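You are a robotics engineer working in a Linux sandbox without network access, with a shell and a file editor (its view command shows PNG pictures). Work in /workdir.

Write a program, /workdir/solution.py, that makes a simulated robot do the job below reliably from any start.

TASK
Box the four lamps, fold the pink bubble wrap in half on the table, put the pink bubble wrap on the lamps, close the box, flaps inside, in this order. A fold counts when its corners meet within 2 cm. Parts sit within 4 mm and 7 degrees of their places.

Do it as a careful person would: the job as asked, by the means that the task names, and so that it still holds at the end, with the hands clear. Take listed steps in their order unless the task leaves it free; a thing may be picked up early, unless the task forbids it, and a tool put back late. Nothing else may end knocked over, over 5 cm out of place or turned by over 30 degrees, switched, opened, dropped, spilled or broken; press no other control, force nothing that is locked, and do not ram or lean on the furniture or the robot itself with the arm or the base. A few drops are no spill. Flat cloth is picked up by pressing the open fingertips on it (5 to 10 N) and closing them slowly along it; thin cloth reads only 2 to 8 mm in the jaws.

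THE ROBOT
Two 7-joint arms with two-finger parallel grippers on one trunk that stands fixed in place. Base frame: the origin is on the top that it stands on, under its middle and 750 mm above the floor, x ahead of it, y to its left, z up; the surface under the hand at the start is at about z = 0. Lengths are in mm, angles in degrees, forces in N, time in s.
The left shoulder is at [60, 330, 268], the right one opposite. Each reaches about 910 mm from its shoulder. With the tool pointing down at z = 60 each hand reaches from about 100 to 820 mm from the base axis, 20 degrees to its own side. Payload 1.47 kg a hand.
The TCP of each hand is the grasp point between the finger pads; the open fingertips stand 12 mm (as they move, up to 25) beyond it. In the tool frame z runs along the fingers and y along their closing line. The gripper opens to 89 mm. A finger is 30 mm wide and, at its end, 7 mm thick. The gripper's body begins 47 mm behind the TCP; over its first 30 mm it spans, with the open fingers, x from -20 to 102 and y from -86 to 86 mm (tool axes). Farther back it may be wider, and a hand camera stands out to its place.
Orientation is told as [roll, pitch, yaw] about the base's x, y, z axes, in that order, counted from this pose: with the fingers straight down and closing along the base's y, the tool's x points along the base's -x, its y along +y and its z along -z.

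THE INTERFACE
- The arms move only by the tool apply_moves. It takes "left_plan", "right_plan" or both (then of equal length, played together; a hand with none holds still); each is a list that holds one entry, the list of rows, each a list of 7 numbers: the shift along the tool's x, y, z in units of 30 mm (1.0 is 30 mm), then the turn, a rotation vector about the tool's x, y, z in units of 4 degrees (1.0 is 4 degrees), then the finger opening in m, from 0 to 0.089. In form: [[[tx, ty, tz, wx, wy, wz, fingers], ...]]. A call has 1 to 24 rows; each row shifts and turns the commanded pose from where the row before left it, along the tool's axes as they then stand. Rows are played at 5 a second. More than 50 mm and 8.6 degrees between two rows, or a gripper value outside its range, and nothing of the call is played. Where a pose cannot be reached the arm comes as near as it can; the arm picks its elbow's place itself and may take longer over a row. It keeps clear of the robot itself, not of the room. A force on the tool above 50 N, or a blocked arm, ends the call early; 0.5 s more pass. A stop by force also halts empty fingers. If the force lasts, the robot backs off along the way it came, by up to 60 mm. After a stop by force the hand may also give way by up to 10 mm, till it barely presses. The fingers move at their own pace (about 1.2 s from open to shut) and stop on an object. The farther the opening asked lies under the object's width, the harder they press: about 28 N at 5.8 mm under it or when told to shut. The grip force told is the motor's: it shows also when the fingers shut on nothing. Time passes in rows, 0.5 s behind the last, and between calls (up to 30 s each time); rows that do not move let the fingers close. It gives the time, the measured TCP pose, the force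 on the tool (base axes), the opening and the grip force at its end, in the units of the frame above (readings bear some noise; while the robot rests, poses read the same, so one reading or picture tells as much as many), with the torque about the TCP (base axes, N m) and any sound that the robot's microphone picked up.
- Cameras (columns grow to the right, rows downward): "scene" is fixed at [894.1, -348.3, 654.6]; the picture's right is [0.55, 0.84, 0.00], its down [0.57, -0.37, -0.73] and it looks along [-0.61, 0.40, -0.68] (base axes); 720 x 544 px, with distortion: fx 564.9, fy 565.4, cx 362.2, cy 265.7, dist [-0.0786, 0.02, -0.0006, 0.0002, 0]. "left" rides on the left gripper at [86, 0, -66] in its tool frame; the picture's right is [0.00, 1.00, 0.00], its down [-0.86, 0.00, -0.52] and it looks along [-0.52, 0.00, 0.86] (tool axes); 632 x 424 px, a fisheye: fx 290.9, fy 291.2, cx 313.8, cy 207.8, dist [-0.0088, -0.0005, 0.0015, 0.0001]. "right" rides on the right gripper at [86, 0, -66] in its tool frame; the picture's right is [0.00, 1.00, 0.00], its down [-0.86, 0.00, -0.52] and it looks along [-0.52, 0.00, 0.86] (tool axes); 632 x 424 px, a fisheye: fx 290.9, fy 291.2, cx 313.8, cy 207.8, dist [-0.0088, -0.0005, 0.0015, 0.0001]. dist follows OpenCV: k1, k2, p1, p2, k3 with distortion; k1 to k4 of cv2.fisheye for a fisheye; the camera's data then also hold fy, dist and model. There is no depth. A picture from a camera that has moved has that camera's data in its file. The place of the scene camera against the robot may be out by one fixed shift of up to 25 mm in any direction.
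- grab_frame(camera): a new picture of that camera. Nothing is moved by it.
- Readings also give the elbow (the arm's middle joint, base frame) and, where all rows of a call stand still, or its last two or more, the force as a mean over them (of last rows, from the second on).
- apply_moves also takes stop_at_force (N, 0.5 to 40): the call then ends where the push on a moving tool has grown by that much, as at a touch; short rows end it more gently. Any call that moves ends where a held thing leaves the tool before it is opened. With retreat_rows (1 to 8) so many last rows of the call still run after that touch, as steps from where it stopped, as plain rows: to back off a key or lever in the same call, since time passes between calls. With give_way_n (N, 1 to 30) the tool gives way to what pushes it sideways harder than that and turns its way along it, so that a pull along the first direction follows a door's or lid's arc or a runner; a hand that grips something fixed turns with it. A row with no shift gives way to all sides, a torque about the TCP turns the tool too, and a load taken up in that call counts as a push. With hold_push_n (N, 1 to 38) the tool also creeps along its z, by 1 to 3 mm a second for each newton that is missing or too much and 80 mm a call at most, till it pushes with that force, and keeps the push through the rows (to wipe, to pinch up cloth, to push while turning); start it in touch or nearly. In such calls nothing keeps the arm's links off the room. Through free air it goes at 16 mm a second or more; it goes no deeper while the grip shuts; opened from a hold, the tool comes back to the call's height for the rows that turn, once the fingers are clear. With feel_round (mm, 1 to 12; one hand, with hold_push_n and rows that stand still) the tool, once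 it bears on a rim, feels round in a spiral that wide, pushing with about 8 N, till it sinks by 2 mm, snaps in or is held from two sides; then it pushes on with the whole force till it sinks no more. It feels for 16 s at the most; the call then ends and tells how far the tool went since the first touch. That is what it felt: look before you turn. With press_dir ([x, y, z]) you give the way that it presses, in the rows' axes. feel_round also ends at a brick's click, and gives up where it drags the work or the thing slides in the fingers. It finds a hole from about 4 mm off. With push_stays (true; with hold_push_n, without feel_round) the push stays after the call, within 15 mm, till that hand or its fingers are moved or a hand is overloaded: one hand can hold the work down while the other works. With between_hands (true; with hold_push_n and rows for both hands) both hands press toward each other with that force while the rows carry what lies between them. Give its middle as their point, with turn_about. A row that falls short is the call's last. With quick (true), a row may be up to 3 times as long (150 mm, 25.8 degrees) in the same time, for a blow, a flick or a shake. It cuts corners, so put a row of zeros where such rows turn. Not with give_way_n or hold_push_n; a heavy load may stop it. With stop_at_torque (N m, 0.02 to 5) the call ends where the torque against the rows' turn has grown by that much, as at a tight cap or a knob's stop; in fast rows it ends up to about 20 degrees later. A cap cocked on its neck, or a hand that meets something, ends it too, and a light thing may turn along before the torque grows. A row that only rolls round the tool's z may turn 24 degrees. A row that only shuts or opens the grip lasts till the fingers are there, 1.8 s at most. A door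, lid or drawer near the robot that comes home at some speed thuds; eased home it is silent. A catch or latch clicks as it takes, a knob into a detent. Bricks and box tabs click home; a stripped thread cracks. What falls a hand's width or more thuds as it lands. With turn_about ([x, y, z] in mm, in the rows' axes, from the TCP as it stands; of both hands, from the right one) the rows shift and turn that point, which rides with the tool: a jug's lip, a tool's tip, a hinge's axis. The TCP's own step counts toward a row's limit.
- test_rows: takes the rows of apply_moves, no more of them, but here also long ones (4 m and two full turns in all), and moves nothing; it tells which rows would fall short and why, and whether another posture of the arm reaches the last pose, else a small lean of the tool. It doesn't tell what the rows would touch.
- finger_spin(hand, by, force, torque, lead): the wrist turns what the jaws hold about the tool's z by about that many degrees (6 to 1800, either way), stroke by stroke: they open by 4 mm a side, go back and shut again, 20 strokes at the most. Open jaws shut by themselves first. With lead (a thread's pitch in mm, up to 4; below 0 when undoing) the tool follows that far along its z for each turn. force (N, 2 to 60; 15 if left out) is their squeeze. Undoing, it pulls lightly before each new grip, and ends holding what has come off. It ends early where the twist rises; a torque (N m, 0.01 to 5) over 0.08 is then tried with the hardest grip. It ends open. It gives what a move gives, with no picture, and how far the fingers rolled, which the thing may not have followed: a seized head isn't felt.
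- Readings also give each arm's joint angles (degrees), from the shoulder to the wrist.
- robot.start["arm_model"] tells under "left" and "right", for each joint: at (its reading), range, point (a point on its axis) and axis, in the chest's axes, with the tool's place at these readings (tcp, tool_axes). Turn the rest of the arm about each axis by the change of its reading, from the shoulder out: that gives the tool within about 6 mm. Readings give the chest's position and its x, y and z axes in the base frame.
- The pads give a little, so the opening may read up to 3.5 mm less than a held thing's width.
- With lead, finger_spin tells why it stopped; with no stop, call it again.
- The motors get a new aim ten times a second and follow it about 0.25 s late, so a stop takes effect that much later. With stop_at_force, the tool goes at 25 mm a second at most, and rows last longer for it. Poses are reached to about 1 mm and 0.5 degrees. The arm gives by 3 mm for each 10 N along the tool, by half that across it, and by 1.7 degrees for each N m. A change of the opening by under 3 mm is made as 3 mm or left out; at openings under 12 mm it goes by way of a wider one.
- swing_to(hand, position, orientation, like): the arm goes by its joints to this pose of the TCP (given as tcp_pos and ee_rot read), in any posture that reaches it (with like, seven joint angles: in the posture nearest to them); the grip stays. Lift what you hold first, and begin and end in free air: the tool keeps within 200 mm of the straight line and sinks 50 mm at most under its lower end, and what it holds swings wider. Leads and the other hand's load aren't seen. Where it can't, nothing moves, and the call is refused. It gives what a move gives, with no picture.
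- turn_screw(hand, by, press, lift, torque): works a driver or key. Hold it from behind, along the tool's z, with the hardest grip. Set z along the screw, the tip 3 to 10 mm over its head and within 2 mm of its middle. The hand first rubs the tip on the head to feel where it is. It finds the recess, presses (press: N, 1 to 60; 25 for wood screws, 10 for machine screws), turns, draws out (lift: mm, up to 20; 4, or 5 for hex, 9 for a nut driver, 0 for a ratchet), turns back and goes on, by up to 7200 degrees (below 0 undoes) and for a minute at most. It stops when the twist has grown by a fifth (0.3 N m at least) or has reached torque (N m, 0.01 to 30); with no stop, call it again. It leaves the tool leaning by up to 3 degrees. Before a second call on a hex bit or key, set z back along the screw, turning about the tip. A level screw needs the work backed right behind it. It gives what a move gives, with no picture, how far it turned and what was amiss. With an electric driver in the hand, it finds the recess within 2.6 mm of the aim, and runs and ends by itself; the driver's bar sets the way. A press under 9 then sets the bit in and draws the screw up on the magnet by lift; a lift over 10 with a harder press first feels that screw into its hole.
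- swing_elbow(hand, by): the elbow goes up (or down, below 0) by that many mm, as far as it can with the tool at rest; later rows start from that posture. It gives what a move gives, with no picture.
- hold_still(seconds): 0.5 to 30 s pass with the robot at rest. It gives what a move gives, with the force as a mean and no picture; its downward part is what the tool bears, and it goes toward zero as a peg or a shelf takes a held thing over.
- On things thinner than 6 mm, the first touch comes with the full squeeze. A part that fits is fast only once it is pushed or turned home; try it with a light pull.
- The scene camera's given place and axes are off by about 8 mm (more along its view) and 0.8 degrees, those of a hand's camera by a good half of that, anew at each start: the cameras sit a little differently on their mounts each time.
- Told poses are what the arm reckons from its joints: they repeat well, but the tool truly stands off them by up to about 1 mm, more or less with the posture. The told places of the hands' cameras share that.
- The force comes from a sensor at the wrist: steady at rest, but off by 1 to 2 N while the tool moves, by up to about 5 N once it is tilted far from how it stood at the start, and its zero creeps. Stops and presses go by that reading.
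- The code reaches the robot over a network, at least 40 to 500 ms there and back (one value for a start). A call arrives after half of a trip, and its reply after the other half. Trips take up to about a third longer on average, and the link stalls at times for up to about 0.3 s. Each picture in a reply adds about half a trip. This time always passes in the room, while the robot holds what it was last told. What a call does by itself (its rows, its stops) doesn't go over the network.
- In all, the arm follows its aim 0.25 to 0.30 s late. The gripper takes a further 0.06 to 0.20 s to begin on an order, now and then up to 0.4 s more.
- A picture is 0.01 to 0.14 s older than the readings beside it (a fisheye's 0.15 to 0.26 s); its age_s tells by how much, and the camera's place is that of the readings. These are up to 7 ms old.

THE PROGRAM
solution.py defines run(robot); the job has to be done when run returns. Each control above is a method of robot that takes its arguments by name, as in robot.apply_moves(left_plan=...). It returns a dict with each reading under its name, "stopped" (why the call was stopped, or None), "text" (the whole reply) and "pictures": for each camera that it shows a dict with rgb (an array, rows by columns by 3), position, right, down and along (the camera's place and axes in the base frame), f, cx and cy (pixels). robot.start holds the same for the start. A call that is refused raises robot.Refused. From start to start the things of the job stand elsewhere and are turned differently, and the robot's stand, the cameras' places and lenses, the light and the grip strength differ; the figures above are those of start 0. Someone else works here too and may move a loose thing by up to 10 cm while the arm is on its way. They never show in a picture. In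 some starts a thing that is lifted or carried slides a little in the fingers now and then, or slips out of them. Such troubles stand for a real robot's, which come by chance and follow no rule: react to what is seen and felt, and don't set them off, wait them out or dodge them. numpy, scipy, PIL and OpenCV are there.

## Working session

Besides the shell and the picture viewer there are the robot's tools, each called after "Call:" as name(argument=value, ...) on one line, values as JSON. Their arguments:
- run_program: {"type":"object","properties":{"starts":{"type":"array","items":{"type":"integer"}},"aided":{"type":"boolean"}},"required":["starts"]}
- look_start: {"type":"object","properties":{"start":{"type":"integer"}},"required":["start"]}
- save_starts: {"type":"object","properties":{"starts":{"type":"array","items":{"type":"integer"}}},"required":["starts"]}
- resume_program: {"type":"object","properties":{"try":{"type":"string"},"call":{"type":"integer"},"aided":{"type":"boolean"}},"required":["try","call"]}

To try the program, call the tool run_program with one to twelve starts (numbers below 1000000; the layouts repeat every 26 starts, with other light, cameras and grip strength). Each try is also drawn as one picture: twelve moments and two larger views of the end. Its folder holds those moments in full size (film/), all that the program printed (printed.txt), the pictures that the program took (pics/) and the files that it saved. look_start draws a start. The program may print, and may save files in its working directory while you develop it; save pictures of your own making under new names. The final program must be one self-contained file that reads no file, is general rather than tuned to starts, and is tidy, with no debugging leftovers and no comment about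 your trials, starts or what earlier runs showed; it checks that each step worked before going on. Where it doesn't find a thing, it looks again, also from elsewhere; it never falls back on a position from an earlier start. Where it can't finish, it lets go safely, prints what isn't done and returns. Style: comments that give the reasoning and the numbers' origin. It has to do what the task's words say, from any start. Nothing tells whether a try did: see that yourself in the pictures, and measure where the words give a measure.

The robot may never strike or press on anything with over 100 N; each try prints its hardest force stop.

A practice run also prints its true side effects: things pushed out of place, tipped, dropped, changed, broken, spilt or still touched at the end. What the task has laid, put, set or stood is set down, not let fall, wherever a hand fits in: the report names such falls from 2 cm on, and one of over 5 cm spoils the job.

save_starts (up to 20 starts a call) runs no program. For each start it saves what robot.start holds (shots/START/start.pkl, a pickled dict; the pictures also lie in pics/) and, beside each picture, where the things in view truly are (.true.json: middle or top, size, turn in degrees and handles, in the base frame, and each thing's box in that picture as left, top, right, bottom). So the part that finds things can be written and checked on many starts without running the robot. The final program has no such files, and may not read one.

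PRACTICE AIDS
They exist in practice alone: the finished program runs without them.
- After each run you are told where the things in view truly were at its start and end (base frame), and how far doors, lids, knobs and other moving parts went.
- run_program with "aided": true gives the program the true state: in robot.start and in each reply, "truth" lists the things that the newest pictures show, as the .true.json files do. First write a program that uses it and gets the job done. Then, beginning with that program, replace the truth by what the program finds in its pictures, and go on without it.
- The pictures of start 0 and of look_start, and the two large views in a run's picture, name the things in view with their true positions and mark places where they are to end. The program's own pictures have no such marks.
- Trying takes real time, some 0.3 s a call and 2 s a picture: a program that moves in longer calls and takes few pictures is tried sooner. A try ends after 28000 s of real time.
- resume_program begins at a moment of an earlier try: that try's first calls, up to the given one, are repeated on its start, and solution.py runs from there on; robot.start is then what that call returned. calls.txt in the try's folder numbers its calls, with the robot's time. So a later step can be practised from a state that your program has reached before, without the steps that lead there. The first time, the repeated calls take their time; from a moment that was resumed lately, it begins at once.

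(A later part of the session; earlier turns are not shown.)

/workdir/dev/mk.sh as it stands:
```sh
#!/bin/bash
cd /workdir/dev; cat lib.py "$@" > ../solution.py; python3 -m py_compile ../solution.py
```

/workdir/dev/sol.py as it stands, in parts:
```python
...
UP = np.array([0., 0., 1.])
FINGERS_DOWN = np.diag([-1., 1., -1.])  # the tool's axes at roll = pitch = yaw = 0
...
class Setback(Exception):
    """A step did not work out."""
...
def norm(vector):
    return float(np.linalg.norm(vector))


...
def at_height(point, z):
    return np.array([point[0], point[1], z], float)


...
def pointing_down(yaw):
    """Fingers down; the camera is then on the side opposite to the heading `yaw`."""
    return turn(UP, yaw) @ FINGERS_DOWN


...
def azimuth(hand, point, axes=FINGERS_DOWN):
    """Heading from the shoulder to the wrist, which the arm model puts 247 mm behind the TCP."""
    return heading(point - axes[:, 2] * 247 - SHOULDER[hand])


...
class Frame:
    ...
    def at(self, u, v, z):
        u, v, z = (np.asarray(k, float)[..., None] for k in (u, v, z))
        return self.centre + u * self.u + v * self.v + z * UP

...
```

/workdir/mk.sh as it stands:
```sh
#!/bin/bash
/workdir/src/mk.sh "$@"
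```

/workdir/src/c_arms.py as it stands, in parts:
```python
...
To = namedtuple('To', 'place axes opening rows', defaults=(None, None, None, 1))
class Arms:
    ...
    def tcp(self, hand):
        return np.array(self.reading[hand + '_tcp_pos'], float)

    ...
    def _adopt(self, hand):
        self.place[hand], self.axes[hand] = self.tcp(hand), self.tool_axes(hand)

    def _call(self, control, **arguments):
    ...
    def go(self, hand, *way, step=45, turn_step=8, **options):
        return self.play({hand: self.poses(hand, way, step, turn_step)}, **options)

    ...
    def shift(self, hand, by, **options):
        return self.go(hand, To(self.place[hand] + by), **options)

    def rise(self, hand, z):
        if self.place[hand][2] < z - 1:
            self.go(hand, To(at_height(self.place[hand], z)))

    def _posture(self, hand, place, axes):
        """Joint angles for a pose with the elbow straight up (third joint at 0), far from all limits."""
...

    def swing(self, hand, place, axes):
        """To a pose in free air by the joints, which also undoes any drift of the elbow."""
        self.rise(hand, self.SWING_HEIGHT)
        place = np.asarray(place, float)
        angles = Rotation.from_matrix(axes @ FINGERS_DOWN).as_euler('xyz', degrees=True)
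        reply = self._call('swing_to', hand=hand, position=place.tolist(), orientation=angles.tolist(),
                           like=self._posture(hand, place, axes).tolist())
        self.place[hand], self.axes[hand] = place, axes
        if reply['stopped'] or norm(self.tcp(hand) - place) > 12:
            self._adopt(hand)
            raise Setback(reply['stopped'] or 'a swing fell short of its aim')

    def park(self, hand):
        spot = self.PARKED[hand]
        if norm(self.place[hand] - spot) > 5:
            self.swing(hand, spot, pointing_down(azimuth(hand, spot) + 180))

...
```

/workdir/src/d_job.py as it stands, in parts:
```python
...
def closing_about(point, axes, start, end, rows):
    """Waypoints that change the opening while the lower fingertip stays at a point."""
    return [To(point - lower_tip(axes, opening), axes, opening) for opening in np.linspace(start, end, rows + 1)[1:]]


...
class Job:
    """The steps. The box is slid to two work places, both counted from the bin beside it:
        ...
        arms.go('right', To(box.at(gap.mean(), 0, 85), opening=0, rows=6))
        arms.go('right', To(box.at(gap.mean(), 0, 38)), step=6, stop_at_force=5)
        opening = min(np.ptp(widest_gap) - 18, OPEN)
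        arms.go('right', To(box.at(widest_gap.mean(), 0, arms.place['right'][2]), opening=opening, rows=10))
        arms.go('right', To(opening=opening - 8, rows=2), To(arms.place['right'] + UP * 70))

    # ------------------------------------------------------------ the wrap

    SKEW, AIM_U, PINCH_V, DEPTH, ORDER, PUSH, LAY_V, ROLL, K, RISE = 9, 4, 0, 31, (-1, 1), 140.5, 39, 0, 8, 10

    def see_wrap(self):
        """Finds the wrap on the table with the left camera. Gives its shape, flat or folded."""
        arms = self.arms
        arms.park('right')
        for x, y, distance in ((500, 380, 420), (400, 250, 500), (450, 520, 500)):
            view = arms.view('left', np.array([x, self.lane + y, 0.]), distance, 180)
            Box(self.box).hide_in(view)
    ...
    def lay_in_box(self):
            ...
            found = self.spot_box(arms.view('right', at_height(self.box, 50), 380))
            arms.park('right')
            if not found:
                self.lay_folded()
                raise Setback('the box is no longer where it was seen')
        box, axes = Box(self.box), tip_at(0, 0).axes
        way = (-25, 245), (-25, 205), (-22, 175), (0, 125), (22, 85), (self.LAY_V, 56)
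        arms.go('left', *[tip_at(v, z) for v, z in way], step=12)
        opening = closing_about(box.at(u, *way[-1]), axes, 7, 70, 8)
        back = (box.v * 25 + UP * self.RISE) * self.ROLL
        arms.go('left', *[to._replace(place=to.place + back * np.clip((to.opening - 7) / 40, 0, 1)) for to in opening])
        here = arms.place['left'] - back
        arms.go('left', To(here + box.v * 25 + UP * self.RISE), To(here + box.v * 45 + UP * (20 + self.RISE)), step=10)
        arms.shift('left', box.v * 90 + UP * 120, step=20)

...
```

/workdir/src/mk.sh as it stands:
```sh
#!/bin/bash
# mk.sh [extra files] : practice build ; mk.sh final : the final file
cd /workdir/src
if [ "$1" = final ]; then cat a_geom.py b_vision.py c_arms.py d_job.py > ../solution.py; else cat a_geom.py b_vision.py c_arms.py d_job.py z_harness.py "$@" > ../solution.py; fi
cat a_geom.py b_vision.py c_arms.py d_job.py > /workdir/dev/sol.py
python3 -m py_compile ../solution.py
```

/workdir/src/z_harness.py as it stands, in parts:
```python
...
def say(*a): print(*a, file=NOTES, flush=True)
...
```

```bash
cd /workdir; grep "^S " runs/062*/notes.txt | cut -c1-200; grep "^S " runs/06[01]*/notes.txt | cut -c1-220 | head -20
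```

```text
S start wrap top85 dx-1 dy+5 rot+18 gaps 6 16 in box c(6,-8) yaw-1 (-73,-75,38) (-73,-80,41) (90,-62,50) (92,-78,45)
S down wrap top80 dx+0 dy+12 rot+23 gaps 5 25 in box c(4,-10) yaw-2 (-76,-79,37) (-76,-77,42) (89,-61,50) (88,-86,43)
S drawn wrap top80 dx-6 dy+2 rot+6 gaps 8 11 in box c(5,-19) yaw0 (-71,-85,30) (-78,-86,33) (86,-80,46) (94,-86,41)
S up 10 45 70 14 wrap top87 dx-6 dy+6 rot+13 gaps 9 17 in box c(4,-17) yaw0 (-71,-85,33) (-78,-85,38) (86,-72,48) (94,-86,42)
S down wrap top87 dx-6 dy+6 rot+13 gaps 9 17 in box c(4,-17) yaw0 (-71,-86,34) (-78,-85,39) (86,-72,48) (94,-86,42)
S drawn wrap top89 dx-16 dy+0 rot+0 gaps 19 17 in box c(2,-30) yaw0 (-70,-86,20) (-87,-86,28) (78,-86,40) (94,-86,34)
S up 10 45 70 20 wrap top89 dx-15 dy+2 rot+5 gaps 17 18 in box c(1,-20) yaw0 (-70,-86,30) (-86,-85,35) (78,-80,47) (94,-86,42)
S down wrap top88 dx-16 dy+2 rot+4 gaps 18 18 in box c(1,-20) yaw0 (-70,-86,30) (-87,-85,35) (77,-81,46) (94,-86,41)
S drawn wrap top95 dx-18 dy-0 rot-1 gaps 25 20 in box c(-1,-38) yaw0 (-69,-86,12) (-90,-86,25) (74,-86,39) (94,-84,36)
S up 10 45 66 28 wrap top90 dx-16 dy+2 rot+3 gaps 18 18 in box c(0,-22) yaw0 (-71,-86,29) (-89,-86,32) (76,-82,47) (93,-85,41)
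```

```bash
cd /workdir; python3 - <<'P'
import re
s=open('src/c_arms.py').read()
old=s[s.index("    def swing(self"):s.index("    def park(self")]
new='''    def _swing(self, hand, place, axes):
        angles = Rotation.from_matrix(axes @ FINGERS_DOWN).as_euler('xyz', degrees=True)
        return self._call('swing_to', hand=hand, position=place.tolist(), orientation=angles.tolist(),
                          like=self._posture(hand, place, axes).tolist())

    def swing(self, hand, place, axes):
        """To a pose in free air by the joints, which also undoes any drift of the elbow."""
        self.rise(hand, self.SWING_HEIGHT)
        place = np.asarray(place, float)
        try:
            reply = self._swing(hand, place, axes)
        except Setback:
            # A wide swing strays too far from the straight line to be allowed; two halves stray less.
            halfway = at_height((self.place[hand] + place) / 2, max(self.place[hand][2], place[2]))
            self._swing(hand, halfway, pointing_down(azimuth(hand, halfway) + 180))
            self._adopt(hand)
            reply = self._swing(hand, place, axes)
        self.place[hand], self.axes[hand] = place, axes
        if reply['stopped'] or norm(self.tcp(hand) - place) > 12:
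            self._adopt(hand)
            raise Setback(reply['stopped'] or 'a swing fell short of its aim')

'''
s=s.replace(old,new); open('src/c_arms.py','w').write(s)
s=open('src/d_job.py').read()
old=s[s.index("        opening = closing_about(box.at(u, *way[-1]), axes, 7, 70, 8)"):s.index("        arms.shift('left', box.v * 90 + UP * 120, step=20)")]
new='''        arms.go('left', *closing_about(box.at(u, *way[-1]), axes, 7, 70, 8))
        here = arms.place['left']
        arms.go('left', To(here + box.v * 25 + UP * 10), To(here + box.v * 45 + UP * 30), step=10)
'''
s=s.replace(old,new)
s=s.replace("SKEW, AIM_U, PINCH_V, DEPTH, ORDER, PUSH, LAY_V, ROLL, K, RISE = 9, 4, 0, 31, (-1, 1), 140.5, 39, 0, 8, 10","SKEW, AIM_U, PINCH_V, DEPTH, ORDER, PUSH, LAY_V, K = 10, 4, 1, 34, (-1, 1), 140.5, 39, 8")
open('src/d_job.py','w').write(s)
P
cat > x/v5.py <<'P'
def vary(robot):
    rng = np.random.default_rng(int(abs(robot.start['left_tcp_pos'][0])*10+abs(robot.start['right_tcp_pos'][1])*10+robot.start['pictures']['scene']['f']*100))
    Job.PINCH_V = float(rng.choice([1, 2])); say('VARY', Job.SKEW, Job.PINCH_V)
P
./mk.sh ../x/v5.py
```

```text
(no output)
```

Call:
run_program(starts=[1150,1151,1152,1153,1154,1155,1156,1157,1158,1159,1160,1161], aided=true)

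```text
start 1150: the program ran to its end; ended at 583 s after 288 calls; force stops 0; side effects: none; picture: runs/072_start1150/film.png
truly, at the start (base frame, mm): mailer box middle [287.0, -130.0, 30.0], turned -87.0 degrees; long wrapped lamp middle [317.0, 308.0, 21.0], turned -89.0 degrees; short wrapped lamp middle [278.0, 231.0, 21.0], turned -91.0 degrees; long wrapped lamp middle [316.0, 160.0, 21.0], turned -85.0 degrees; long wrapped lamp middle [346.0, 66.0, 21.0], turned -69.0 degrees; pink bubble wrap middle [540.0, 165.0, 2.0], its own corners [[458.0, 320.0, 2.0], [458.0, 10.0, 3.0], [622.0, 10.0, 2.0], [623.0, 320.0, 2.0]], 100% lying open; table top [350.0, 100.0, 0.0], turned -90.0 degrees; lamps top [287.0, -130.0, 45.0], turned -87.0 degrees; mailer box lid middle [467.0, -121.0, 60.0], turned to 180.9 degrees (shut 0.0, open 180.0); mailer box tuck flap middle [560.0, -116.0, 74.0], turned to 68.0 degrees (shut 90.0, open 0.0); mailer box left flap middle [283.0, 7.0, 58.0], turned to 180.1 degrees (shut 0.0, open 180.0); mailer box right flap middle [296.0, -262.0, 76.0], turned to 152.1 degrees (shut 0.0, open 180.0); white weighing tray middle [295.0, 408.0, 13.0], turned -90.0 degrees; green pass sticker middle [350.0, 508.0, 1.0], turned -70.0 degrees; green pass sticker middle [300.0, 505.0, 1.0], turned -80.0 degrees; sticker sheet middle [300.0, 505.0, 0.0], turned -86.0 degrees
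truly, at the end (base frame, mm): mailer box middle [482.0, -28.0, 30.0], turned -1.0 degrees; long wrapped lamp middle [553.0, -29.0, 24.0], turned 1.0 degrees; short wrapped lamp middle [462.0, -31.0, 24.0], turned -3.0 degrees; long wrapped lamp middle [510.0, -30.0, 24.0], turned -3.0 degrees; long wrapped lamp middle [410.0, -26.0, 24.0], turned 3.0 degrees; pink bubble wrap middle [483.0, -25.0, 49.0], its own corners [[405.0, -90.0, 42.0], [399.0, -98.0, 45.0], [563.0, -87.0, 50.0], [570.0, -98.0, 46.0]], 50% lying open; table top [350.0, 100.0, 0.0], turned -90.0 degrees; lamps top [482.0, -28.0, 45.0], turned -1.0 degrees; mailer box left flap middle [419.0, -25.0, 59.0], turned to 1.0 degrees (shut 0.0, open 180.0); mailer box lid middle [482.0, -26.0, 62.0], turned to 0.5 degrees (shut 0.0, open 180.0); mailer box right flap middle [544.0, -27.0, 59.0], turned to 1.0 degrees (shut 0.0, open 180.0); parcel scale tare button middle [238.0, 641.0, 19.0], slid to -0.0 (shut 0.0, open 2.0); green pass sticker middle [250.0, 501.0, 1.0], turned -90.0 degrees; green pass sticker middle [300.0, 505.0, 1.0], turned -80.0 degrees; sticker sheet middle [300.0, 505.0, 0.0], turned -86.0 degrees; green pass sticker middle [350.0, 508.0, 1.0], turned -70.0 degrees
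truly, parts that move: mailer box lid turns from 0 (shut) to 180 (open) degrees: 180.9 at the start, 0.5 to 187 on the way, 0.5 at the end; mailer box tuck flap turns from 90 (shut) to 0 (open) degrees: 68 at the start, 16.4 to 87.6 on the way, 87.6 at the end; mailer box left flap turns from 0 (shut) to 180 (open) degrees: 180.1 at the start, -0 to 180.6 on the way, 1 at the end; mailer box right flap turns from 0 (shut) to 180 (open) degrees: 152.1 at the start, -0 to 152.6 on the way, 1 at the end; parcel scale tare button slides from 0 (shut) to 2 (open) mm: -0 at the start, -0 to -0 on the way, -0 at the end
Done.
END wrap top57 dx-6 dy+1 rot+18 gaps 10 14 in box c(0,3) yaw-1 (

start 1151: the program ran to its end; ended at 562 s after 294 calls; force stops 0; side effects: none; picture: runs/072_start1151/film.png
truly, at the start (base frame, mm): mailer box middle [328.0, -61.0, 30.0], turned -14.0 degrees; long wrapped lamp middle [340.0, 361.0, 21.0], turned -89.0 degrees; short wrapped lamp middle [361.0, 277.0, 21.0], turned -94.0 degrees; long wrapped lamp middle [310.0, 210.0, 21.0], turned -88.0 degrees; long wrapped lamp middle [216.0, 98.0, 21.0], turned 87.0 degrees; pink bubble wrap middle [540.0, 215.0, 2.0], its own corners [[458.0, 370.0, 2.0], [458.0, 60.0, 3.0], [623.0, 60.0, 2.0], [623.0, 370.0, 2.0]], 100% lying open; table top [350.0, 150.0, 0.0], turned -90.0 degrees; lamps top [328.0, -61.0, 45.0], turned -14.0 degrees; mailer box right flap middle [458.0, -91.0, 76.0], turned to 152.1 degrees (shut 0.0, open 180.0); mailer box lid middle [372.0, 113.0, 60.0], turned to 180.9 degrees (shut 0.0, open 180.0); marker pen middle [460.0, 570.0, 9.0], turned -70.0 degrees; green pass sticker middle [350.0, 558.0, 1.0], turned -70.0 degrees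; white weighing tray middle [295.0, 458.0, 13.0], turned -90.0 degrees; mailer box tuck flap middle [394.0, 204.0, 74.0], turned to 68.0 degrees (shut 90.0, open 0.0); packing card middle [580.0, 620.0, 1.0], turned -2.0 degrees; green pass sticker middle [300.0, 555.0, 1.0], turned -80.0 degrees
truly, at the end (base frame, mm): mailer box middle [479.0, 20.0, 30.0], turned -1.0 degrees; long wrapped lamp middle [551.0, 16.0, 24.0], turned 0.0 degrees; short wrapped lamp middle [464.0, 16.0, 24.0], turned -3.0 degrees; long wrapped lamp middle [508.0, 18.0, 24.0], turned -3.0 degrees; long wrapped lamp middle [409.0, 21.0, 24.0], turned -178.0 degrees; pink bubble wrap middle [475.0, 17.0, 49.0], its own corners [[395.0, -48.0, 41.0], [387.0, -52.0, 46.0], [552.0, -52.0, 50.0], [559.0, -59.0, 45.0]], 49% lying open; table top [350.0, 150.0, 0.0], turned -90.0 degrees; lamps top [479.0, 20.0, 45.0], turned -1.0 degrees; mailer box left flap middle [416.0, 23.0, 59.0], turned to 1.0 degrees (shut 0.0, open 180.0); mailer box lid middle [479.0, 22.0, 62.0], turned to 0.2 degrees (shut 0.0, open 180.0); mailer box right flap middle [542.0, 21.0, 59.0], turned to 1.0 degrees (shut 0.0, open 180.0); parcel scale tare button middle [238.0, 691.0, 19.0], slid to -0.0 (shut 0.0, open 2.0); green pass sticker middle [250.0, 551.0, 1.0], turned -90.0 degrees; green pass sticker middle [300.0, 555.0, 1.0], turned -80.0 degrees; sticker sheet middle [300.0, 555.0, 0.0], turned -86.0 degrees; green pass sticker middle [350.0, 558.0, 1.0], turned -70.0 degrees
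truly, parts that move: mailer box right flap turns from 0 (shut) to 180 (open) degrees: 152.1 at the start, 0.1 to 152.6 on the way, 1 at the end; mailer box lid turns from 0 (shut) to 180 (open) degrees: 180.9 at the start, 0.2 to 185.8 on the way, 0.2 at the end; mailer box tuck flap turns from 90 (shut) to 0 (open) degrees: 68 at the start, 32 to 87.3 on the way, 87.3 at the end; parcel scale tare button slides from 0 (shut) to 2 (open) mm: -0 at the start, -0 to -0 on the way, -0 at the end; mailer box left flap turns from 0 (shut) to 180 (open) degrees: 180.1 at the start, -0 to 180.6 on the way, 1 at the end
Done.
END wrap top57 dx-7 dy+1 rot+10 gaps 10 11 in box c(-3,-3) yaw-2

start 1152: the program ran to its end; ended at 642 s after 288 calls; force stops 0; side effects: none; picture: runs/072_start1152/film.png
truly, at the start (base frame, mm): mailer box middle [388.0, -192.0, 30.0], turned -71.0 degrees; long wrapped lamp middle [364.0, 251.0, 21.0], turned -92.0 degrees; short wrapped lamp middle [319.0, 177.0, 21.0], turned -95.0 degrees; long wrapped lamp middle [295.0, 109.0, 21.0], turned -90.0 degrees; long wrapped lamp middle [304.0, 4.0, 21.0], turned -85.0 degrees; pink bubble wrap middle [540.0, 115.0, 2.0], its own corners [[458.0, 270.0, 2.0], [458.0, -40.0, 3.0], [622.0, -40.0, 2.0], [622.0, 270.0, 2.0]], 100% lying open; table top [350.0, 50.0, 0.0], turned -90.0 degrees; lamps top [388.0, -192.0, 45.0], turned -71.0 degrees; mailer box left flap middle [346.0, -61.0, 58.0], turned to 180.1 degrees (shut 0.0, open 180.0); mailer box lid middle [558.0, -134.0, 60.0], turned to 180.9 degrees (shut 0.0, open 180.0); mailer box right flap middle [433.0, -317.0, 76.0], turned to 152.1 degrees (shut 0.0, open 180.0); mailer box tuck flap middle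 [647.0, -103.0, 74.0], turned to 68.0 degrees (shut 90.0, open 0.0); white weighing tray middle [295.0, 358.0, 13.0], turned -90.0 degrees; green pass sticker middle [350.0, 459.0, 1.0], turned -70.0 degrees; marker pen middle [460.0, 470.0, 9.0], turned -70.0 degrees; green pass sticker middle [300.0, 455.0, 1.0], turned -80.0 degrees
truly, at the end (base frame, mm): mailer box middle [479.0, -80.0, 30.0], turned 0.0 degrees; long wrapped lamp middle [550.0, -81.0, 24.0], turned 1.0 degrees; short wrapped lamp middle [461.0, -83.0, 24.0], turned -3.0 degrees; long wrapped lamp middle [507.0, -80.0, 24.0], turned -2.0 degrees; long wrapped lamp middle [406.0, -77.0, 24.0], turned 4.0 degrees; pink bubble wrap middle [481.0, -79.0, 49.0], its own corners [[407.0, -151.0, 40.0], [402.0, -157.0, 44.0], [566.0, -139.0, 50.0], [571.0, -146.0, 45.0]], 49% lying open; table top [350.0, 50.0, 0.0], turned -90.0 degrees; lamps top [479.0, -80.0, 45.0], turned 0.0 degrees; mailer box left flap middle [416.0, -77.0, 59.0], turned to 1.0 degrees (shut 0.0, open 180.0); mailer box lid middle [479.0, -78.0, 63.0], turned to 0.7 degrees (shut 0.0, open 180.0); mailer box right flap middle [541.0, -78.0, 59.0], turned to 1.0 degrees (shut 0.0, open 180.0); parcel scale tare button middle [237.0, 591.0, 19.0], slid to -0.0 (shut 0.0, open 2.0); parcel scale middle [345.0, 665.0, 9.0], turned -90.0 degrees; green pass sticker middle [250.0, 451.0, 1.0], turned -90.0 degrees; green pass sticker middle [300.0, 455.0, 1.0], turned -80.0 degrees; sticker sheet middle [300.0, 455.0, 0.0], turned -86.0 degrees
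truly, parts that move: mailer box left flap turns from 0 (shut) to 180 (open) degrees: 180.1 at the start, -0 to 180.7 on the way, 1 at the end; mailer box lid turns from 0 (shut) to 180 (open) degrees: 180.9 at the start, 0.2 to 187.9 on the way, 0.7 at the end; mailer box right flap turns from 0 (shut) to 180 (open) degrees: 152.1 at the start, -0 to 152.7 on the way, 1 at the end; mailer box tuck flap turns from 90 (shut) to 0 (open) degrees: 68 at the start, 4.4 to 87.8 on the way, 87.8 at the end; parcel scale tare button slides from 0 (shut) to 2 (open) mm: -0 at the start, -0 to -0 on the way, -0 at the end
Done.
END wrap top57 dx-4 dy+1 rot+12 gaps 9 10 in box c(2,1) yaw1 (-7

start 1153: the program ran to its end; ended at 590 s after 298 calls; force stops 0; side effects: none; picture: runs/072_start1153/film.png
truly, at the start (base frame, mm): mailer box middle [296.0, -216.0, 30.0], turned -95.0 degrees; long wrapped lamp middle [280.0, 202.0, 21.0], turned -91.0 degrees; short wrapped lamp middle [310.0, 130.0, 21.0], turned -88.0 degrees; long wrapped lamp middle [307.0, 63.0, 21.0], turned -88.0 degrees; long wrapped lamp middle [345.0, -4.0, 21.0], turned -88.0 degrees; pink bubble wrap middle [540.0, 65.0, 2.0], its own corners [[458.0, 220.0, 2.0], [457.0, -90.0, 3.0], [622.0, -90.0, 2.0], [623.0, 220.0, 2.0]], 100% lying open; table top [350.0, 0.0, 0.0], turned -90.0 degrees; lamps top [296.0, -216.0, 45.0], turned -95.0 degrees; mailer box lid middle [475.0, -233.0, 60.0], turned to 180.9 degrees (shut 0.0, open 180.0); mailer box tuck flap middle [568.0, -241.0, 74.0], turned to 68.0 degrees (shut 90.0, open 0.0); mailer box left flap middle [311.0, -80.0, 58.0], turned to 180.1 degrees (shut 0.0, open 180.0); white weighing tray middle [295.0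, 308.0, 13.0], turned -90.0 degrees; mailer box right flap middle [286.0, -349.0, 76.0], turned to 152.1 degrees (shut 0.0, open 180.0); marker pen middle [460.0, 420.0, 9.0], turned -70.0 degrees; green pass sticker middle [350.0, 408.0, 1.0], turned -70.0 degrees; green pass sticker middle [300.0, 405.0, 1.0], turned -80.0 degrees
truly, at the end (base frame, mm): mailer box middle [480.0, -130.0, 30.0], turned 0.0 degrees; long wrapped lamp middle [551.0, -132.0, 24.0], turned 1.0 degrees; short wrapped lamp middle [462.0, -132.0, 24.0], turned -3.0 degrees; long wrapped lamp middle [509.0, -131.0, 24.0], turned -3.0 degrees; long wrapped lamp middle [407.0, -127.0, 24.0], turned 4.0 degrees; pink bubble wrap middle [484.0, -128.0, 48.0], its own corners [[409.0, -202.0, 40.0], [402.0, -201.0, 44.0], [566.0, -187.0, 50.0], [574.0, -197.0, 46.0]], 51% lying open; table top [350.0, 0.0, 0.0], turned -90.0 degrees; lamps top [480.0, -130.0, 45.0], turned 0.0 degrees; mailer box left flap middle [417.0, -127.0, 59.0], turned to 1.0 degrees (shut 0.0, open 180.0); mailer box lid middle [480.0, -128.0, 62.0], turned to 0.4 degrees (shut 0.0, open 180.0); mailer box right flap middle [543.0, -128.0, 59.0], turned to 1.0 degrees (shut 0.0, open 180.0); mailer box tuck flap middle [479.0, -216.0, 47.0], turned to 87.5 degrees (shut 90.0, open 0.0); parcel scale tare button middle [238.0, 541.0, 19.0], slid to -0.0 (shut 0.0, open 2.0); parcel scale middle [345.0, 615.0, 9.0], turned -90.0 degrees; green pass sticker middle [250.0, 401.0, 1.0], turned -90.0 degrees; green pass sticker middle [300.0, 405.0, 1.0], turned -80.0 degrees
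truly, parts that move: mailer box lid turns from 0 (shut) to 180 (open) degrees: 180.9 at the start, 0.4 to 186 on the way, 0.4 at the end; mailer box tuck flap turns from 90 (shut) to 0 (open) degrees: 68 at the start, 16.8 to 87.5 on the way, 87.5 at the end; mailer box left flap turns from 0 (shut) to 180 (open) degrees: 180.1 at the start, -0 to 180.6 on the way, 1 at the end; mailer box right flap turns from 0 (shut) to 180 (open) degrees: 152.1 at the start, -0 to 152.7 on the way, 1 at the end; parcel scale tare button slides from 0 (shut) to 2 (open) mm: -0 at the start, -0 to -0 on the way, -0 at the end
Done.
END wrap top57 dx-6 dy+6 rot+9 gaps 8 13 in box c(4,2) yaw1 (-71

start 1154: the program ran to its end; ended at 561 s after 288 calls; force stops 0; side effects: none; picture: runs/072_start1154/film.png
truly, at the start (base frame, mm): mailer box middle [408.0, -187.0, 30.0], turned -18.0 degrees; long wrapped lamp middle [303.0, 254.0, 21.0], turned -94.0 degrees; short wrapped lamp middle [342.0, 181.0, 21.0], turned -93.0 degrees; long wrapped lamp middle [296.0, 109.0, 21.0], turned -88.0 degrees; long wrapped lamp middle [345.0, 22.0, 21.0], turned -93.0 degrees; pink bubble wrap middle [540.0, 115.0, 2.0], its own corners [[458.0, 270.0, 2.0], [458.0, -40.0, 3.0], [622.0, -40.0, 2.0], [622.0, 270.0, 2.0]], 100% lying open; table top [350.0, 50.0, 0.0], turned -90.0 degrees; lamps top [408.0, -187.0, 45.0], turned -18.0 degrees; mailer box left flap middle [279.0, -141.0, 58.0], turned to 180.1 degrees (shut 0.0, open 180.0); mailer box lid middle [465.0, -16.0, 60.0], turned to 180.9 degrees (shut 0.0, open 180.0); mailer box tuck flap middle [494.0, 73.0, 74.0], turned to 68.0 degrees (shut 90.0, open 0.0); mailer box right flap middle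 [535.0, -226.0, 76.0], turned to 152.1 degrees (shut 0.0, open 180.0); white weighing tray middle [295.0, 358.0, 13.0], turned -90.0 degrees; marker pen middle [460.0, 470.0, 9.0], turned -70.0 degrees; green pass sticker middle [350.0, 459.0, 1.0], turned -70.0 degrees; green pass sticker middle [300.0, 455.0, 1.0], turned -80.0 degrees
truly, at the end (base frame, mm): mailer box middle [481.0, -75.0, 30.0], turned 0.0 degrees; long wrapped lamp middle [553.0, -75.0, 24.0], turned 1.0 degrees; short wrapped lamp middle [462.0, -77.0, 24.0], turned -3.0 degrees; long wrapped lamp middle [509.0, -77.0, 24.0], turned -3.0 degrees; long wrapped lamp middle [409.0, -72.0, 24.0], turned 3.0 degrees; pink bubble wrap middle [480.0, -76.0, 49.0], its own corners [[401.0, -142.0, 41.0], [399.0, -149.0, 44.0], [563.0, -134.0, 50.0], [566.0, -150.0, 45.0]], 49% lying open; table top [350.0, 50.0, 0.0], turned -90.0 degrees; lamps top [481.0, -75.0, 45.0], turned 0.0 degrees; mailer box left flap middle [418.0, -72.0, 59.0], turned to 1.0 degrees (shut 0.0, open 180.0); mailer box lid middle [481.0, -73.0, 62.0], turned to 0.5 degrees (shut 0.0, open 180.0); mailer box right flap middle [544.0, -73.0, 59.0], turned to 1.0 degrees (shut 0.0, open 180.0); mailer box tuck flap middle [480.0, -162.0, 47.0], turned to 87.6 degrees (shut 90.0, open 0.0); parcel scale tare button middle [237.0, 591.0, 19.0], slid to -0.0 (shut 0.0, open 2.0); parcel scale middle [345.0, 665.0, 9.0], turned -90.0 degrees; green pass sticker middle [250.0, 451.0, 1.0], turned -90.0 degrees; green pass sticker middle [300.0, 455.0, 1.0], turned -80.0 degrees
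truly, parts that move: mailer box left flap turns from 0 (shut) to 180 (open) degrees: 180.1 at the start, -0 to 180.6 on the way, 1 at the end; mailer box lid turns from 0 (shut) to 180 (open) degrees: 180.9 at the start, 0.5 to 188.1 on the way, 0.5 at the end; mailer box tuck flap turns from 90 (shut) to 0 (open) degrees: 68 at the start, 15.5 to 87.6 on the way, 87.6 at the end; mailer box right flap turns from 0 (shut) to 180 (open) degrees: 152.1 at the start, -0 to 152.7 on the way, 1 at the end; parcel scale tare button slides from 0 (shut) to 2 (open) mm: -0 at the start, -0 to -0 on the way, -0 at the end; print key slides from 0 (shut) to 3 (open) mm: -0 at the start, -0 to -0 on the way, -0 at the end
Done.
END wrap top57 dx-2 dy+4 rot+22 gaps 8 17 in box c(-1,-1) yaw-2

start 1155: the program ran to its end; ended at 544 s after 303 calls; force stops 0; side effects: none; picture: runs/072_start1155/film.png
truly, at the start (base frame, mm): mailer box middle [307.0, -281.0, 30.0], turned -55.0 degrees; long wrapped lamp middle [321.0, 154.0, 21.0], turned -93.0 degrees; short wrapped lamp middle [274.0, 78.0, 21.0], turned -90.0 degrees; long wrapped lamp middle [296.0, 14.0, 21.0], turned -86.0 degrees; long wrapped lamp middle [272.0, -72.0, 21.0], turned -90.0 degrees; pink bubble wrap middle [540.0, 15.0, 2.0], its own corners [[458.0, 170.0, 2.0], [457.0, -140.0, 3.0], [622.0, -140.0, 2.0], [623.0, 170.0, 2.0]], 100% lying open; table top [350.0, -50.0, 0.0], turned -90.0 degrees; lamps top [307.0, -281.0, 45.0], turned -55.0 degrees; mailer box lid middle [455.0, -179.0, 60.0], turned to 180.9 degrees (shut 0.0, open 180.0); mailer box right flap middle [384.0, -389.0, 76.0], turned to 152.1 degrees (shut 0.0, open 180.0); mailer box tuck flap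 middle [532.0, -126.0, 74.0], turned to 68.0 degrees (shut 90.0, open 0.0); mailer box left flap middle [231.0, -167.0, 58.0], turned to 180.1 degrees (shut 0.0, open 180.0); white weighing tray middle [295.0, 258.0, 13.0], turned -90.0 degrees; green pass sticker middle [350.0, 358.0, 1.0], turned -70.0 degrees; green pass sticker middle [300.0, 355.0, 1.0], turned -80.0 degrees; sticker sheet middle [300.0, 355.0, 0.0], turned -86.0 degrees
truly, at the end (base frame, mm): mailer box middle [480.0, -177.0, 30.0], turned -1.0 degrees; long wrapped lamp middle [552.0, -178.0, 24.0], turned 1.0 degrees; short wrapped lamp middle [461.0, -179.0, 24.0], turned -5.0 degrees; long wrapped lamp middle [509.0, -179.0, 24.0], turned -2.0 degrees; long wrapped lamp middle [408.0, -173.0, 24.0], turned 3.0 degrees; pink bubble wrap middle [482.0, -176.0, 49.0], its own corners [[404.0, -241.0, 41.0], [398.0, -253.0, 44.0], [562.0, -241.0, 50.0], [569.0, -247.0, 45.0]], 51% lying open; table top [350.0, -50.0, 0.0], turned -90.0 degrees; lamps top [480.0, -177.0, 45.0], turned -1.0 degrees; mailer box left flap middle [417.0, -173.0, 59.0], turned to 1.0 degrees (shut 0.0, open 180.0); mailer box lid middle [480.0, -175.0, 63.0], turned to 0.9 degrees (shut 0.0, open 180.0); mailer box right flap middle [543.0, -175.0, 59.0], turned to 1.0 degrees (shut 0.0, open 180.0); parcel scale tare button middle [238.0, 491.0, 19.0], slid to -0.0 (shut 0.0, open 2.0); parcel scale middle [345.0, 565.0, 9.0], turned -90.0 degrees; green pass sticker middle [250.0, 351.0, 1.0], turned -90.0 degrees; green pass sticker middle [300.0, 355.0, 1.0], turned -80.0 degrees; sticker sheet middle [300.0, 355.0, 0.0], turned -86.0 degrees
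truly, parts that move: mailer box lid turns from 0 (shut) to 180 (open) degrees: 180.9 at the start, 0.6 to 187.1 on the way, 0.9 at the end; mailer box right flap turns from 0 (shut) to 180 (open) degrees: 152.1 at the start, 0.1 to 152.6 on the way, 1 at the end; mailer box tuck flap turns from 90 (shut) to 0 (open) degrees: 68 at the start, 15.7 to 88 on the way, 88 at the end; mailer box left flap turns from 0 (shut) to 180 (open) degrees: 180.1 at the start, -0 to 180.6 on the way, 1 at the end; parcel scale tare button slides from 0 (shut) to 2 (open) mm: -0 at the start, -0 to -0 on the way, -0 at the end
Done.
END wrap top57 dx-6 dy-4 rot+17 gaps 14 10 in box c(1,1) yaw-1 (

start 1156: the program ran to its end; ended at 649 s after 307 calls; force stops 0; side effects: none; picture: runs/072_start1156/film.png
truly, at the start (base frame, mm): mailer box middle [466.0, -271.0, 30.0], turned 76.0 degrees; long wrapped lamp middle [325.0, 148.0, 21.0], turned -92.0 degrees; short wrapped lamp middle [341.0, 75.0, 21.0], turned -95.0 degrees; long wrapped lamp middle [318.0, 11.0, 21.0], turned -89.0 degrees; long wrapped lamp middle [225.0, -91.0, 21.0], turned -67.0 degrees; pink bubble wrap middle [540.0, 15.0, 2.0], its own corners [[458.0, 170.0, 2.0], [457.0, -140.0, 3.0], [622.0, -140.0, 2.0], [623.0, 170.0, 2.0]], 100% lying open; table top [350.0, -50.0, 0.0], turned -90.0 degrees; lamps top [466.0, -271.0, 45.0], turned 76.0 degrees; mailer box right flap middle [497.0, -142.0, 76.0], turned to 152.1 degrees (shut 0.0, open 180.0); mailer box lid middle [292.0, -226.0, 60.0], turned to 180.9 degrees (shut 0.0, open 180.0); mailer box tuck flap middle [201.0, -204.0, 74.0], turned to 68.0 degrees (shut 90.0, open 0.0); mailer box left flap middle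 [430.0, -403.0, 58.0], turned to 180.1 degrees (shut 0.0, open 180.0); white weighing tray middle [295.0, 258.0, 13.0], turned -90.0 degrees; marker pen middle [460.0, 370.0, 9.0], turned -70.0 degrees; green pass sticker middle [350.0, 358.0, 1.0], turned -70.0 degrees; green pass sticker middle [300.0, 355.0, 1.0], turned -80.0 degrees
truly, at the end (base frame, mm): mailer box middle [481.0, -180.0, 30.0], turned 0.0 degrees; long wrapped lamp middle [552.0, -179.0, 24.0], turned 2.0 degrees; short wrapped lamp middle [461.0, -182.0, 24.0], turned -3.0 degrees; long wrapped lamp middle [509.0, -181.0, 24.0], turned -1.0 degrees; long wrapped lamp middle [409.0, -178.0, 24.0], turned 3.0 degrees; pink bubble wrap middle [484.0, -183.0, 49.0], its own corners [[405.0, -251.0, 40.0], [404.0, -259.0, 44.0], [568.0, -240.0, 50.0], [570.0, -256.0, 45.0]], 50% lying open; table top [350.0, -50.0, 0.0], turned -90.0 degrees; lamps top [481.0, -180.0, 45.0], turned 0.0 degrees; mailer box left flap middle [418.0, -178.0, 59.0], turned to 1.0 degrees (shut 0.0, open 180.0); mailer box lid middle [481.0, -178.0, 62.0], turned to 0.2 degrees (shut 0.0, open 180.0); mailer box right flap middle [543.0, -178.0, 59.0], turned to 1.0 degrees (shut 0.0, open 180.0); parcel scale tare button middle [238.0, 491.0, 19.0], slid to -0.0 (shut 0.0, open 2.0); parcel scale middle [345.0, 565.0, 9.0], turned -90.0 degrees; green pass sticker middle [250.0, 351.0, 1.0], turned -90.0 degrees; green pass sticker middle [300.0, 355.0, 1.0], turned -80.0 degrees; sticker sheet middle [300.0, 355.0, 0.0], turned -86.0 degrees
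truly, parts that move: mailer box right flap turns from 0 (shut) to 180 (open) degrees: 152.1 at the start, -0 to 152.8 on the way, 1 at the end; mailer box lid turns from 0 (shut) to 180 (open) degrees: 180.9 at the start, 0.2 to 186.5 on the way, 0.2 at the end; mailer box tuck flap turns from 90 (shut) to 0 (open) degrees: 68 at the start, 5.7 to 87.3 on the way, 87.3 at the end; mailer box left flap turns from 0 (shut) to 180 (open) degrees: 180.1 at the start, -0 to 180.7 on the way, 1 at the end; parcel scale tare button slides from 0 (shut) to 2 (open) mm: -0 at the start, -0 to -0 on the way, -0 at the end
Done.
END wrap top57 dx-1 dy+4 rot+23 gaps 9 17 in box c(3,-3) yaw-1 (

start 1157: the program ran to its end; ended at 650 s after 308 calls; force stops 0; side effects: none; picture: runs/072_start1157/film.png
truly, at the start (base frame, mm): mailer box middle [439.0, -202.0, 30.0], turned -78.0 degrees; long wrapped lamp middle [245.0, 262.0, 21.0], turned -91.0 degrees; short wrapped lamp middle [244.0, 183.0, 21.0], turned -99.0 degrees; long wrapped lamp middle [261.0, 111.0, 21.0], turned 89.0 degrees; long wrapped lamp middle [225.0, 13.0, 21.0], turned -62.0 degrees; pink bubble wrap middle [540.0, 115.0, 2.0], its own corners [[458.0, 270.0, 2.0], [458.0, -40.0, 3.0], [622.0, -40.0, 2.0], [623.0, 270.0, 2.0]], 100% lying open; table top [350.0, 50.0, 0.0], turned -90.0 degrees; lamps top [439.0, -202.0, 45.0], turned -78.0 degrees; mailer box left flap middle [412.0, -67.0, 58.0], turned to 180.1 degrees (shut 0.0, open 180.0); mailer box right flap middle [470.0, -331.0, 76.0], turned to 152.1 degrees (shut 0.0, open 180.0); mailer box lid middle [615.0, -163.0, 60.0], turned to 180.9 degrees (shut 0.0, open 180.0); mailer box tuck flap middle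 [706.0, -143.0, 74.0], turned to 68.0 degrees (shut 90.0, open 0.0); white weighing tray middle [295.0, 358.0, 13.0], turned -90.0 degrees; green pass sticker middle [350.0, 458.0, 1.0], turned -70.0 degrees; marker pen middle [460.0, 470.0, 9.0], turned -70.0 degrees; green pass sticker middle [300.0, 455.0, 1.0], turned -80.0 degrees
truly, at the end (base frame, mm): mailer box middle [480.0, -83.0, 30.0], turned 0.0 degrees; long wrapped lamp middle [551.0, -84.0, 24.0], turned 1.0 degrees; short wrapped lamp middle [461.0, -85.0, 24.0], turned -4.0 degrees; long wrapped lamp middle [508.0, -86.0, 24.0], turned 177.0 degrees; long wrapped lamp middle [408.0, -79.0, 24.0], turned 3.0 degrees; pink bubble wrap middle [485.0, -79.0, 49.0], its own corners [[408.0, -149.0, 42.0], [407.0, -158.0, 46.0], [570.0, -136.0, 49.0], [573.0, -148.0, 44.0]], 50% lying open; table top [350.0, 50.0, 0.0], turned -90.0 degrees; lamps top [480.0, -83.0, 45.0], turned 0.0 degrees; mailer box left flap middle [417.0, -80.0, 59.0], turned to 1.0 degrees (shut 0.0, open 180.0); mailer box lid middle [480.0, -81.0, 62.0], turned to 0.2 degrees (shut 0.0, open 180.0); mailer box right flap middle [543.0, -81.0, 59.0], turned to 1.0 degrees (shut 0.0, open 180.0); parcel scale tare button middle [238.0, 591.0, 19.0], slid to -0.0 (shut 0.0, open 2.0); parcel scale middle [345.0, 665.0, 9.0], turned -90.0 degrees; green pass sticker middle [250.0, 451.0, 1.0], turned -90.0 degrees; green pass sticker middle [300.0, 455.0, 1.0], turned -80.0 degrees; sticker sheet middle [300.0, 455.0, 0.0], turned -86.0 degrees
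truly, parts that move: mailer box left flap turns from 0 (shut) to 180 (open) degrees: 180.1 at the start, -0 to 180.6 on the way, 1 at the end; mailer box right flap turns from 0 (shut) to 180 (open) degrees: 152.1 at the start, -0 to 152.7 on the way, 1 at the end; mailer box lid turns from 0 (shut) to 180 (open) degrees: 180.9 at the start, 0.2 to 185.8 on the way, 0.2 at the end; mailer box tuck flap turns from 90 (shut) to 0 (open) degrees: 68 at the start, 39.8 to 87.3 on the way, 87.3 at the end; parcel scale tare button slides from 0 (shut) to 2 (open) mm: -0 at the start, -0 to -0 on the way, -0 at the end
Done.
END wrap top57 dx-2 dy+2 rot+20 gaps 10 13 in box c(5,4) yaw0 (-

start 1158: the program ran to its end; ended at 605 s after 305 calls; force stops 0; side effects: none; picture: runs/072_start1158/film.png
truly, at the start (base frame, mm): mailer box middle [317.0, -157.0, 30.0], turned -15.0 degrees; long wrapped lamp middle [218.0, 254.0, 21.0], turned -88.0 degrees; short wrapped lamp middle [310.0, 180.0, 21.0], turned -88.0 degrees; long wrapped lamp middle [331.0, 112.0, 21.0], turned -95.0 degrees; long wrapped lamp middle [286.0, 28.0, 21.0], turned -86.0 degrees; pink bubble wrap middle [540.0, 115.0, 2.0], its own corners [[458.0, 270.0, 2.0], [458.0, -40.0, 3.0], [622.0, -40.0, 2.0], [623.0, 270.0, 2.0]], 100% lying open; lamps top [317.0, -157.0, 45.0], turned -15.0 degrees; mailer box right flap middle [446.0, -189.0, 76.0], turned to 152.1 degrees (shut 0.0, open 180.0); mailer box lid middle [362.0, 17.0, 60.0], turned to 180.9 degrees (shut 0.0, open 180.0); mailer box tuck flap middle [385.0, 107.0, 74.0], turned to 68.0 degrees (shut 90.0, open 0.0); mailer box left flap middle [185.0, -121.0, 58.0], turned to 180.1 degrees (shut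 0.0, open 180.0); white weighing tray middle [295.0, 358.0, 13.0], turned -90.0 degrees; green pass sticker middle [350.0, 458.0, 1.0], turned -70.0 degrees; green pass sticker middle [300.0, 455.0, 1.0], turned -80.0 degrees; sticker sheet middle [300.0, 455.0, 0.0], turned -86.0 degrees; marker pen middle [460.0, 470.0, 9.0], turned -70.0 degrees
truly, at the end (base frame, mm): mailer box middle [478.0, -79.0, 30.0], turned -1.0 degrees; long wrapped lamp middle [550.0, -80.0, 24.0], turned 2.0 degrees; short wrapped lamp middle [460.0, -79.0, 24.0], turned -4.0 degrees; long wrapped lamp middle [507.0, -79.0, 24.0], turned -2.0 degrees; long wrapped lamp middle [406.0, -78.0, 24.0], turned 3.0 degrees; pink bubble wrap middle [482.0, -86.0, 48.0], its own corners [[402.0, -150.0, 37.0], [401.0, -162.0, 36.0], [565.0, -153.0, 49.0], [567.0, -157.0, 44.0]], 50% lying open; table top [350.0, 50.0, 0.0], turned -90.0 degrees; lamps top [478.0, -79.0, 45.0], turned -1.0 degrees; mailer box left flap middle [415.0, -76.0, 59.0], turned to 1.0 degrees (shut 0.0, open 180.0); mailer box lid middle [478.0, -77.0, 63.0], turned to 0.9 degrees (shut 0.0, open 180.0); mailer box right flap middle [541.0, -77.0, 59.0], turned to 1.0 degrees (shut 0.0, open 180.0); parcel scale tare button middle [238.0, 591.0, 19.0], slid to -0.0 (shut 0.0, open 2.0); parcel scale middle [345.0, 665.0, 9.0], turned -90.0 degrees; green pass sticker middle [250.0, 451.0, 1.0], turned -90.0 degrees; green pass sticker middle [300.0, 455.0, 1.0], turned -80.0 degrees; sticker sheet middle [300.0, 455.0, 0.0], turned -86.0 degrees
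truly, parts that move: mailer box right flap turns from 0 (shut) to 180 (open) degrees: 152.1 at the start, -0 to 152.7 on the way, 1 at the end; mailer box lid turns from 0 (shut) to 180 (open) degrees: 180.9 at the start, 0.9 to 185.4 on the way, 0.9 at the end; mailer box tuck flap turns from 90 (shut) to 0 (open) degrees: 68 at the start, 24.6 to 88 on the way, 88 at the end; mailer box left flap turns from 0 (shut) to 180 (open) degrees: 180.1 at the start, -0 to 180.7 on the way, 1 at the end; parcel scale tare button slides from 0 (shut) to 2 (open) mm: -0 at the start, -0 to -0 on the way, -0 at the end
Done.
END wrap top58 dx-0 dy-4 rot+15 gaps 12 7 in box c(4,-6) yaw-1 (

start 1159: the program ran to its end; ended at 511 s after 288 calls; force stops 0; side effects: none; picture: runs/072_start1159/film.png
truly, at the start (base frame, mm): mailer box middle [344.0, -232.0, 30.0], turned -17.0 degrees; long wrapped lamp middle [304.0, 208.0, 21.0], turned -90.0 degrees; short wrapped lamp middle [327.0, 140.0, 21.0], turned -89.0 degrees; long wrapped lamp middle [338.0, 63.0, 21.0], turned -87.0 degrees; long wrapped lamp middle [220.0, -49.0, 21.0], turned -73.0 degrees; pink bubble wrap middle [540.0, 65.0, 2.0], its own corners [[458.0, 220.0, 2.0], [457.0, -90.0, 3.0], [622.0, -90.0, 2.0], [623.0, 220.0, 2.0]], 100% lying open; lamps top [344.0, -232.0, 45.0], turned -17.0 degrees; mailer box right flap middle [471.0, -270.0, 76.0], turned to 152.1 degrees (shut 0.0, open 180.0); mailer box lid middle [398.0, -61.0, 60.0], turned to 180.9 degrees (shut 0.0, open 180.0); mailer box tuck flap middle [425.0, 29.0, 74.0], turned to 68.0 degrees (shut 90.0, open 0.0); mailer box left flap middle [214.0, -189.0, 58.0], turned to 180.1 degrees (shut 0.0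, open 180.0); white weighing tray middle [295.0, 308.0, 13.0], turned -90.0 degrees; marker pen middle [460.0, 420.0, 9.0], turned -70.0 degrees; green pass sticker middle [350.0, 408.0, 1.0], turned -70.0 degrees; green pass sticker middle [300.0, 405.0, 1.0], turned -80.0 degrees; sticker sheet middle [300.0, 405.0, 0.0], turned -86.0 degrees
truly, at the end (base frame, mm): mailer box middle [480.0, -126.0, 30.0], turned -1.0 degrees; long wrapped lamp middle [551.0, -128.0, 24.0], turned -1.0 degrees; short wrapped lamp middle [462.0, -128.0, 24.0], turned -4.0 degrees; long wrapped lamp middle [508.0, -127.0, 24.0], turned -4.0 degrees; long wrapped lamp middle [407.0, -124.0, 24.0], turned 3.0 degrees; pink bubble wrap middle [480.0, -124.0, 49.0], its own corners [[405.0, -193.0, 41.0], [399.0, -200.0, 44.0], [563.0, -184.0, 50.0], [570.0, -193.0, 45.0]], 50% lying open; table top [350.0, 0.0, 0.0], turned -90.0 degrees; lamps top [480.0, -126.0, 45.0], turned -1.0 degrees; mailer box left flap middle [417.0, -122.0, 59.0], turned to 1.0 degrees (shut 0.0, open 180.0); mailer box lid middle [480.0, -124.0, 62.0], turned to 0.0 degrees (shut 0.0, open 180.0); mailer box right flap middle [543.0, -125.0, 59.0], turned to 1.0 degrees (shut 0.0, open 180.0); parcel scale tare button middle [238.0, 541.0, 19.0], slid to -0.0 (shut 0.0, open 2.0); parcel scale middle [345.0, 615.0, 9.0], turned -90.0 degrees; green pass sticker middle [250.0, 401.0, 1.0], turned -90.0 degrees; green pass sticker middle [300.0, 405.0, 1.0], turned -80.0 degrees; sticker sheet middle [300.0, 405.0, 0.0], turned -86.0 degrees
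truly, parts that move: mailer box right flap turns from 0 (shut) to 180 (open) degrees: 152.1 at the start, -0 to 152.7 on the way, 1 at the end; mailer box lid turns from 0 (shut) to 180 (open) degrees: 180.9 at the start, 0 to 186.1 on the way, 0 at the end; mailer box tuck flap turns from 90 (shut) to 0 (open) degrees: 68 at the start, 23.7 to 87.2 on the way, 87.2 at the end; mailer box left flap turns from 0 (shut) to 180 (open) degrees: 180.1 at the start, -0 to 180.6 on the way, 1 at the end; parcel scale tare button slides from 0 (shut) to 2 (open) mm: -0 at the start, -0 to -0 on the way, -0 at the end
Done.
END wrap top57 dx-6 dy+1 rot+14 gaps 10 12 in box c(0,1) yaw1 (-

start 1160: the program ran to its end; ended at 547 s after 289 calls; force stops 0; side effects: none; picture: runs/072_start1160/film.png
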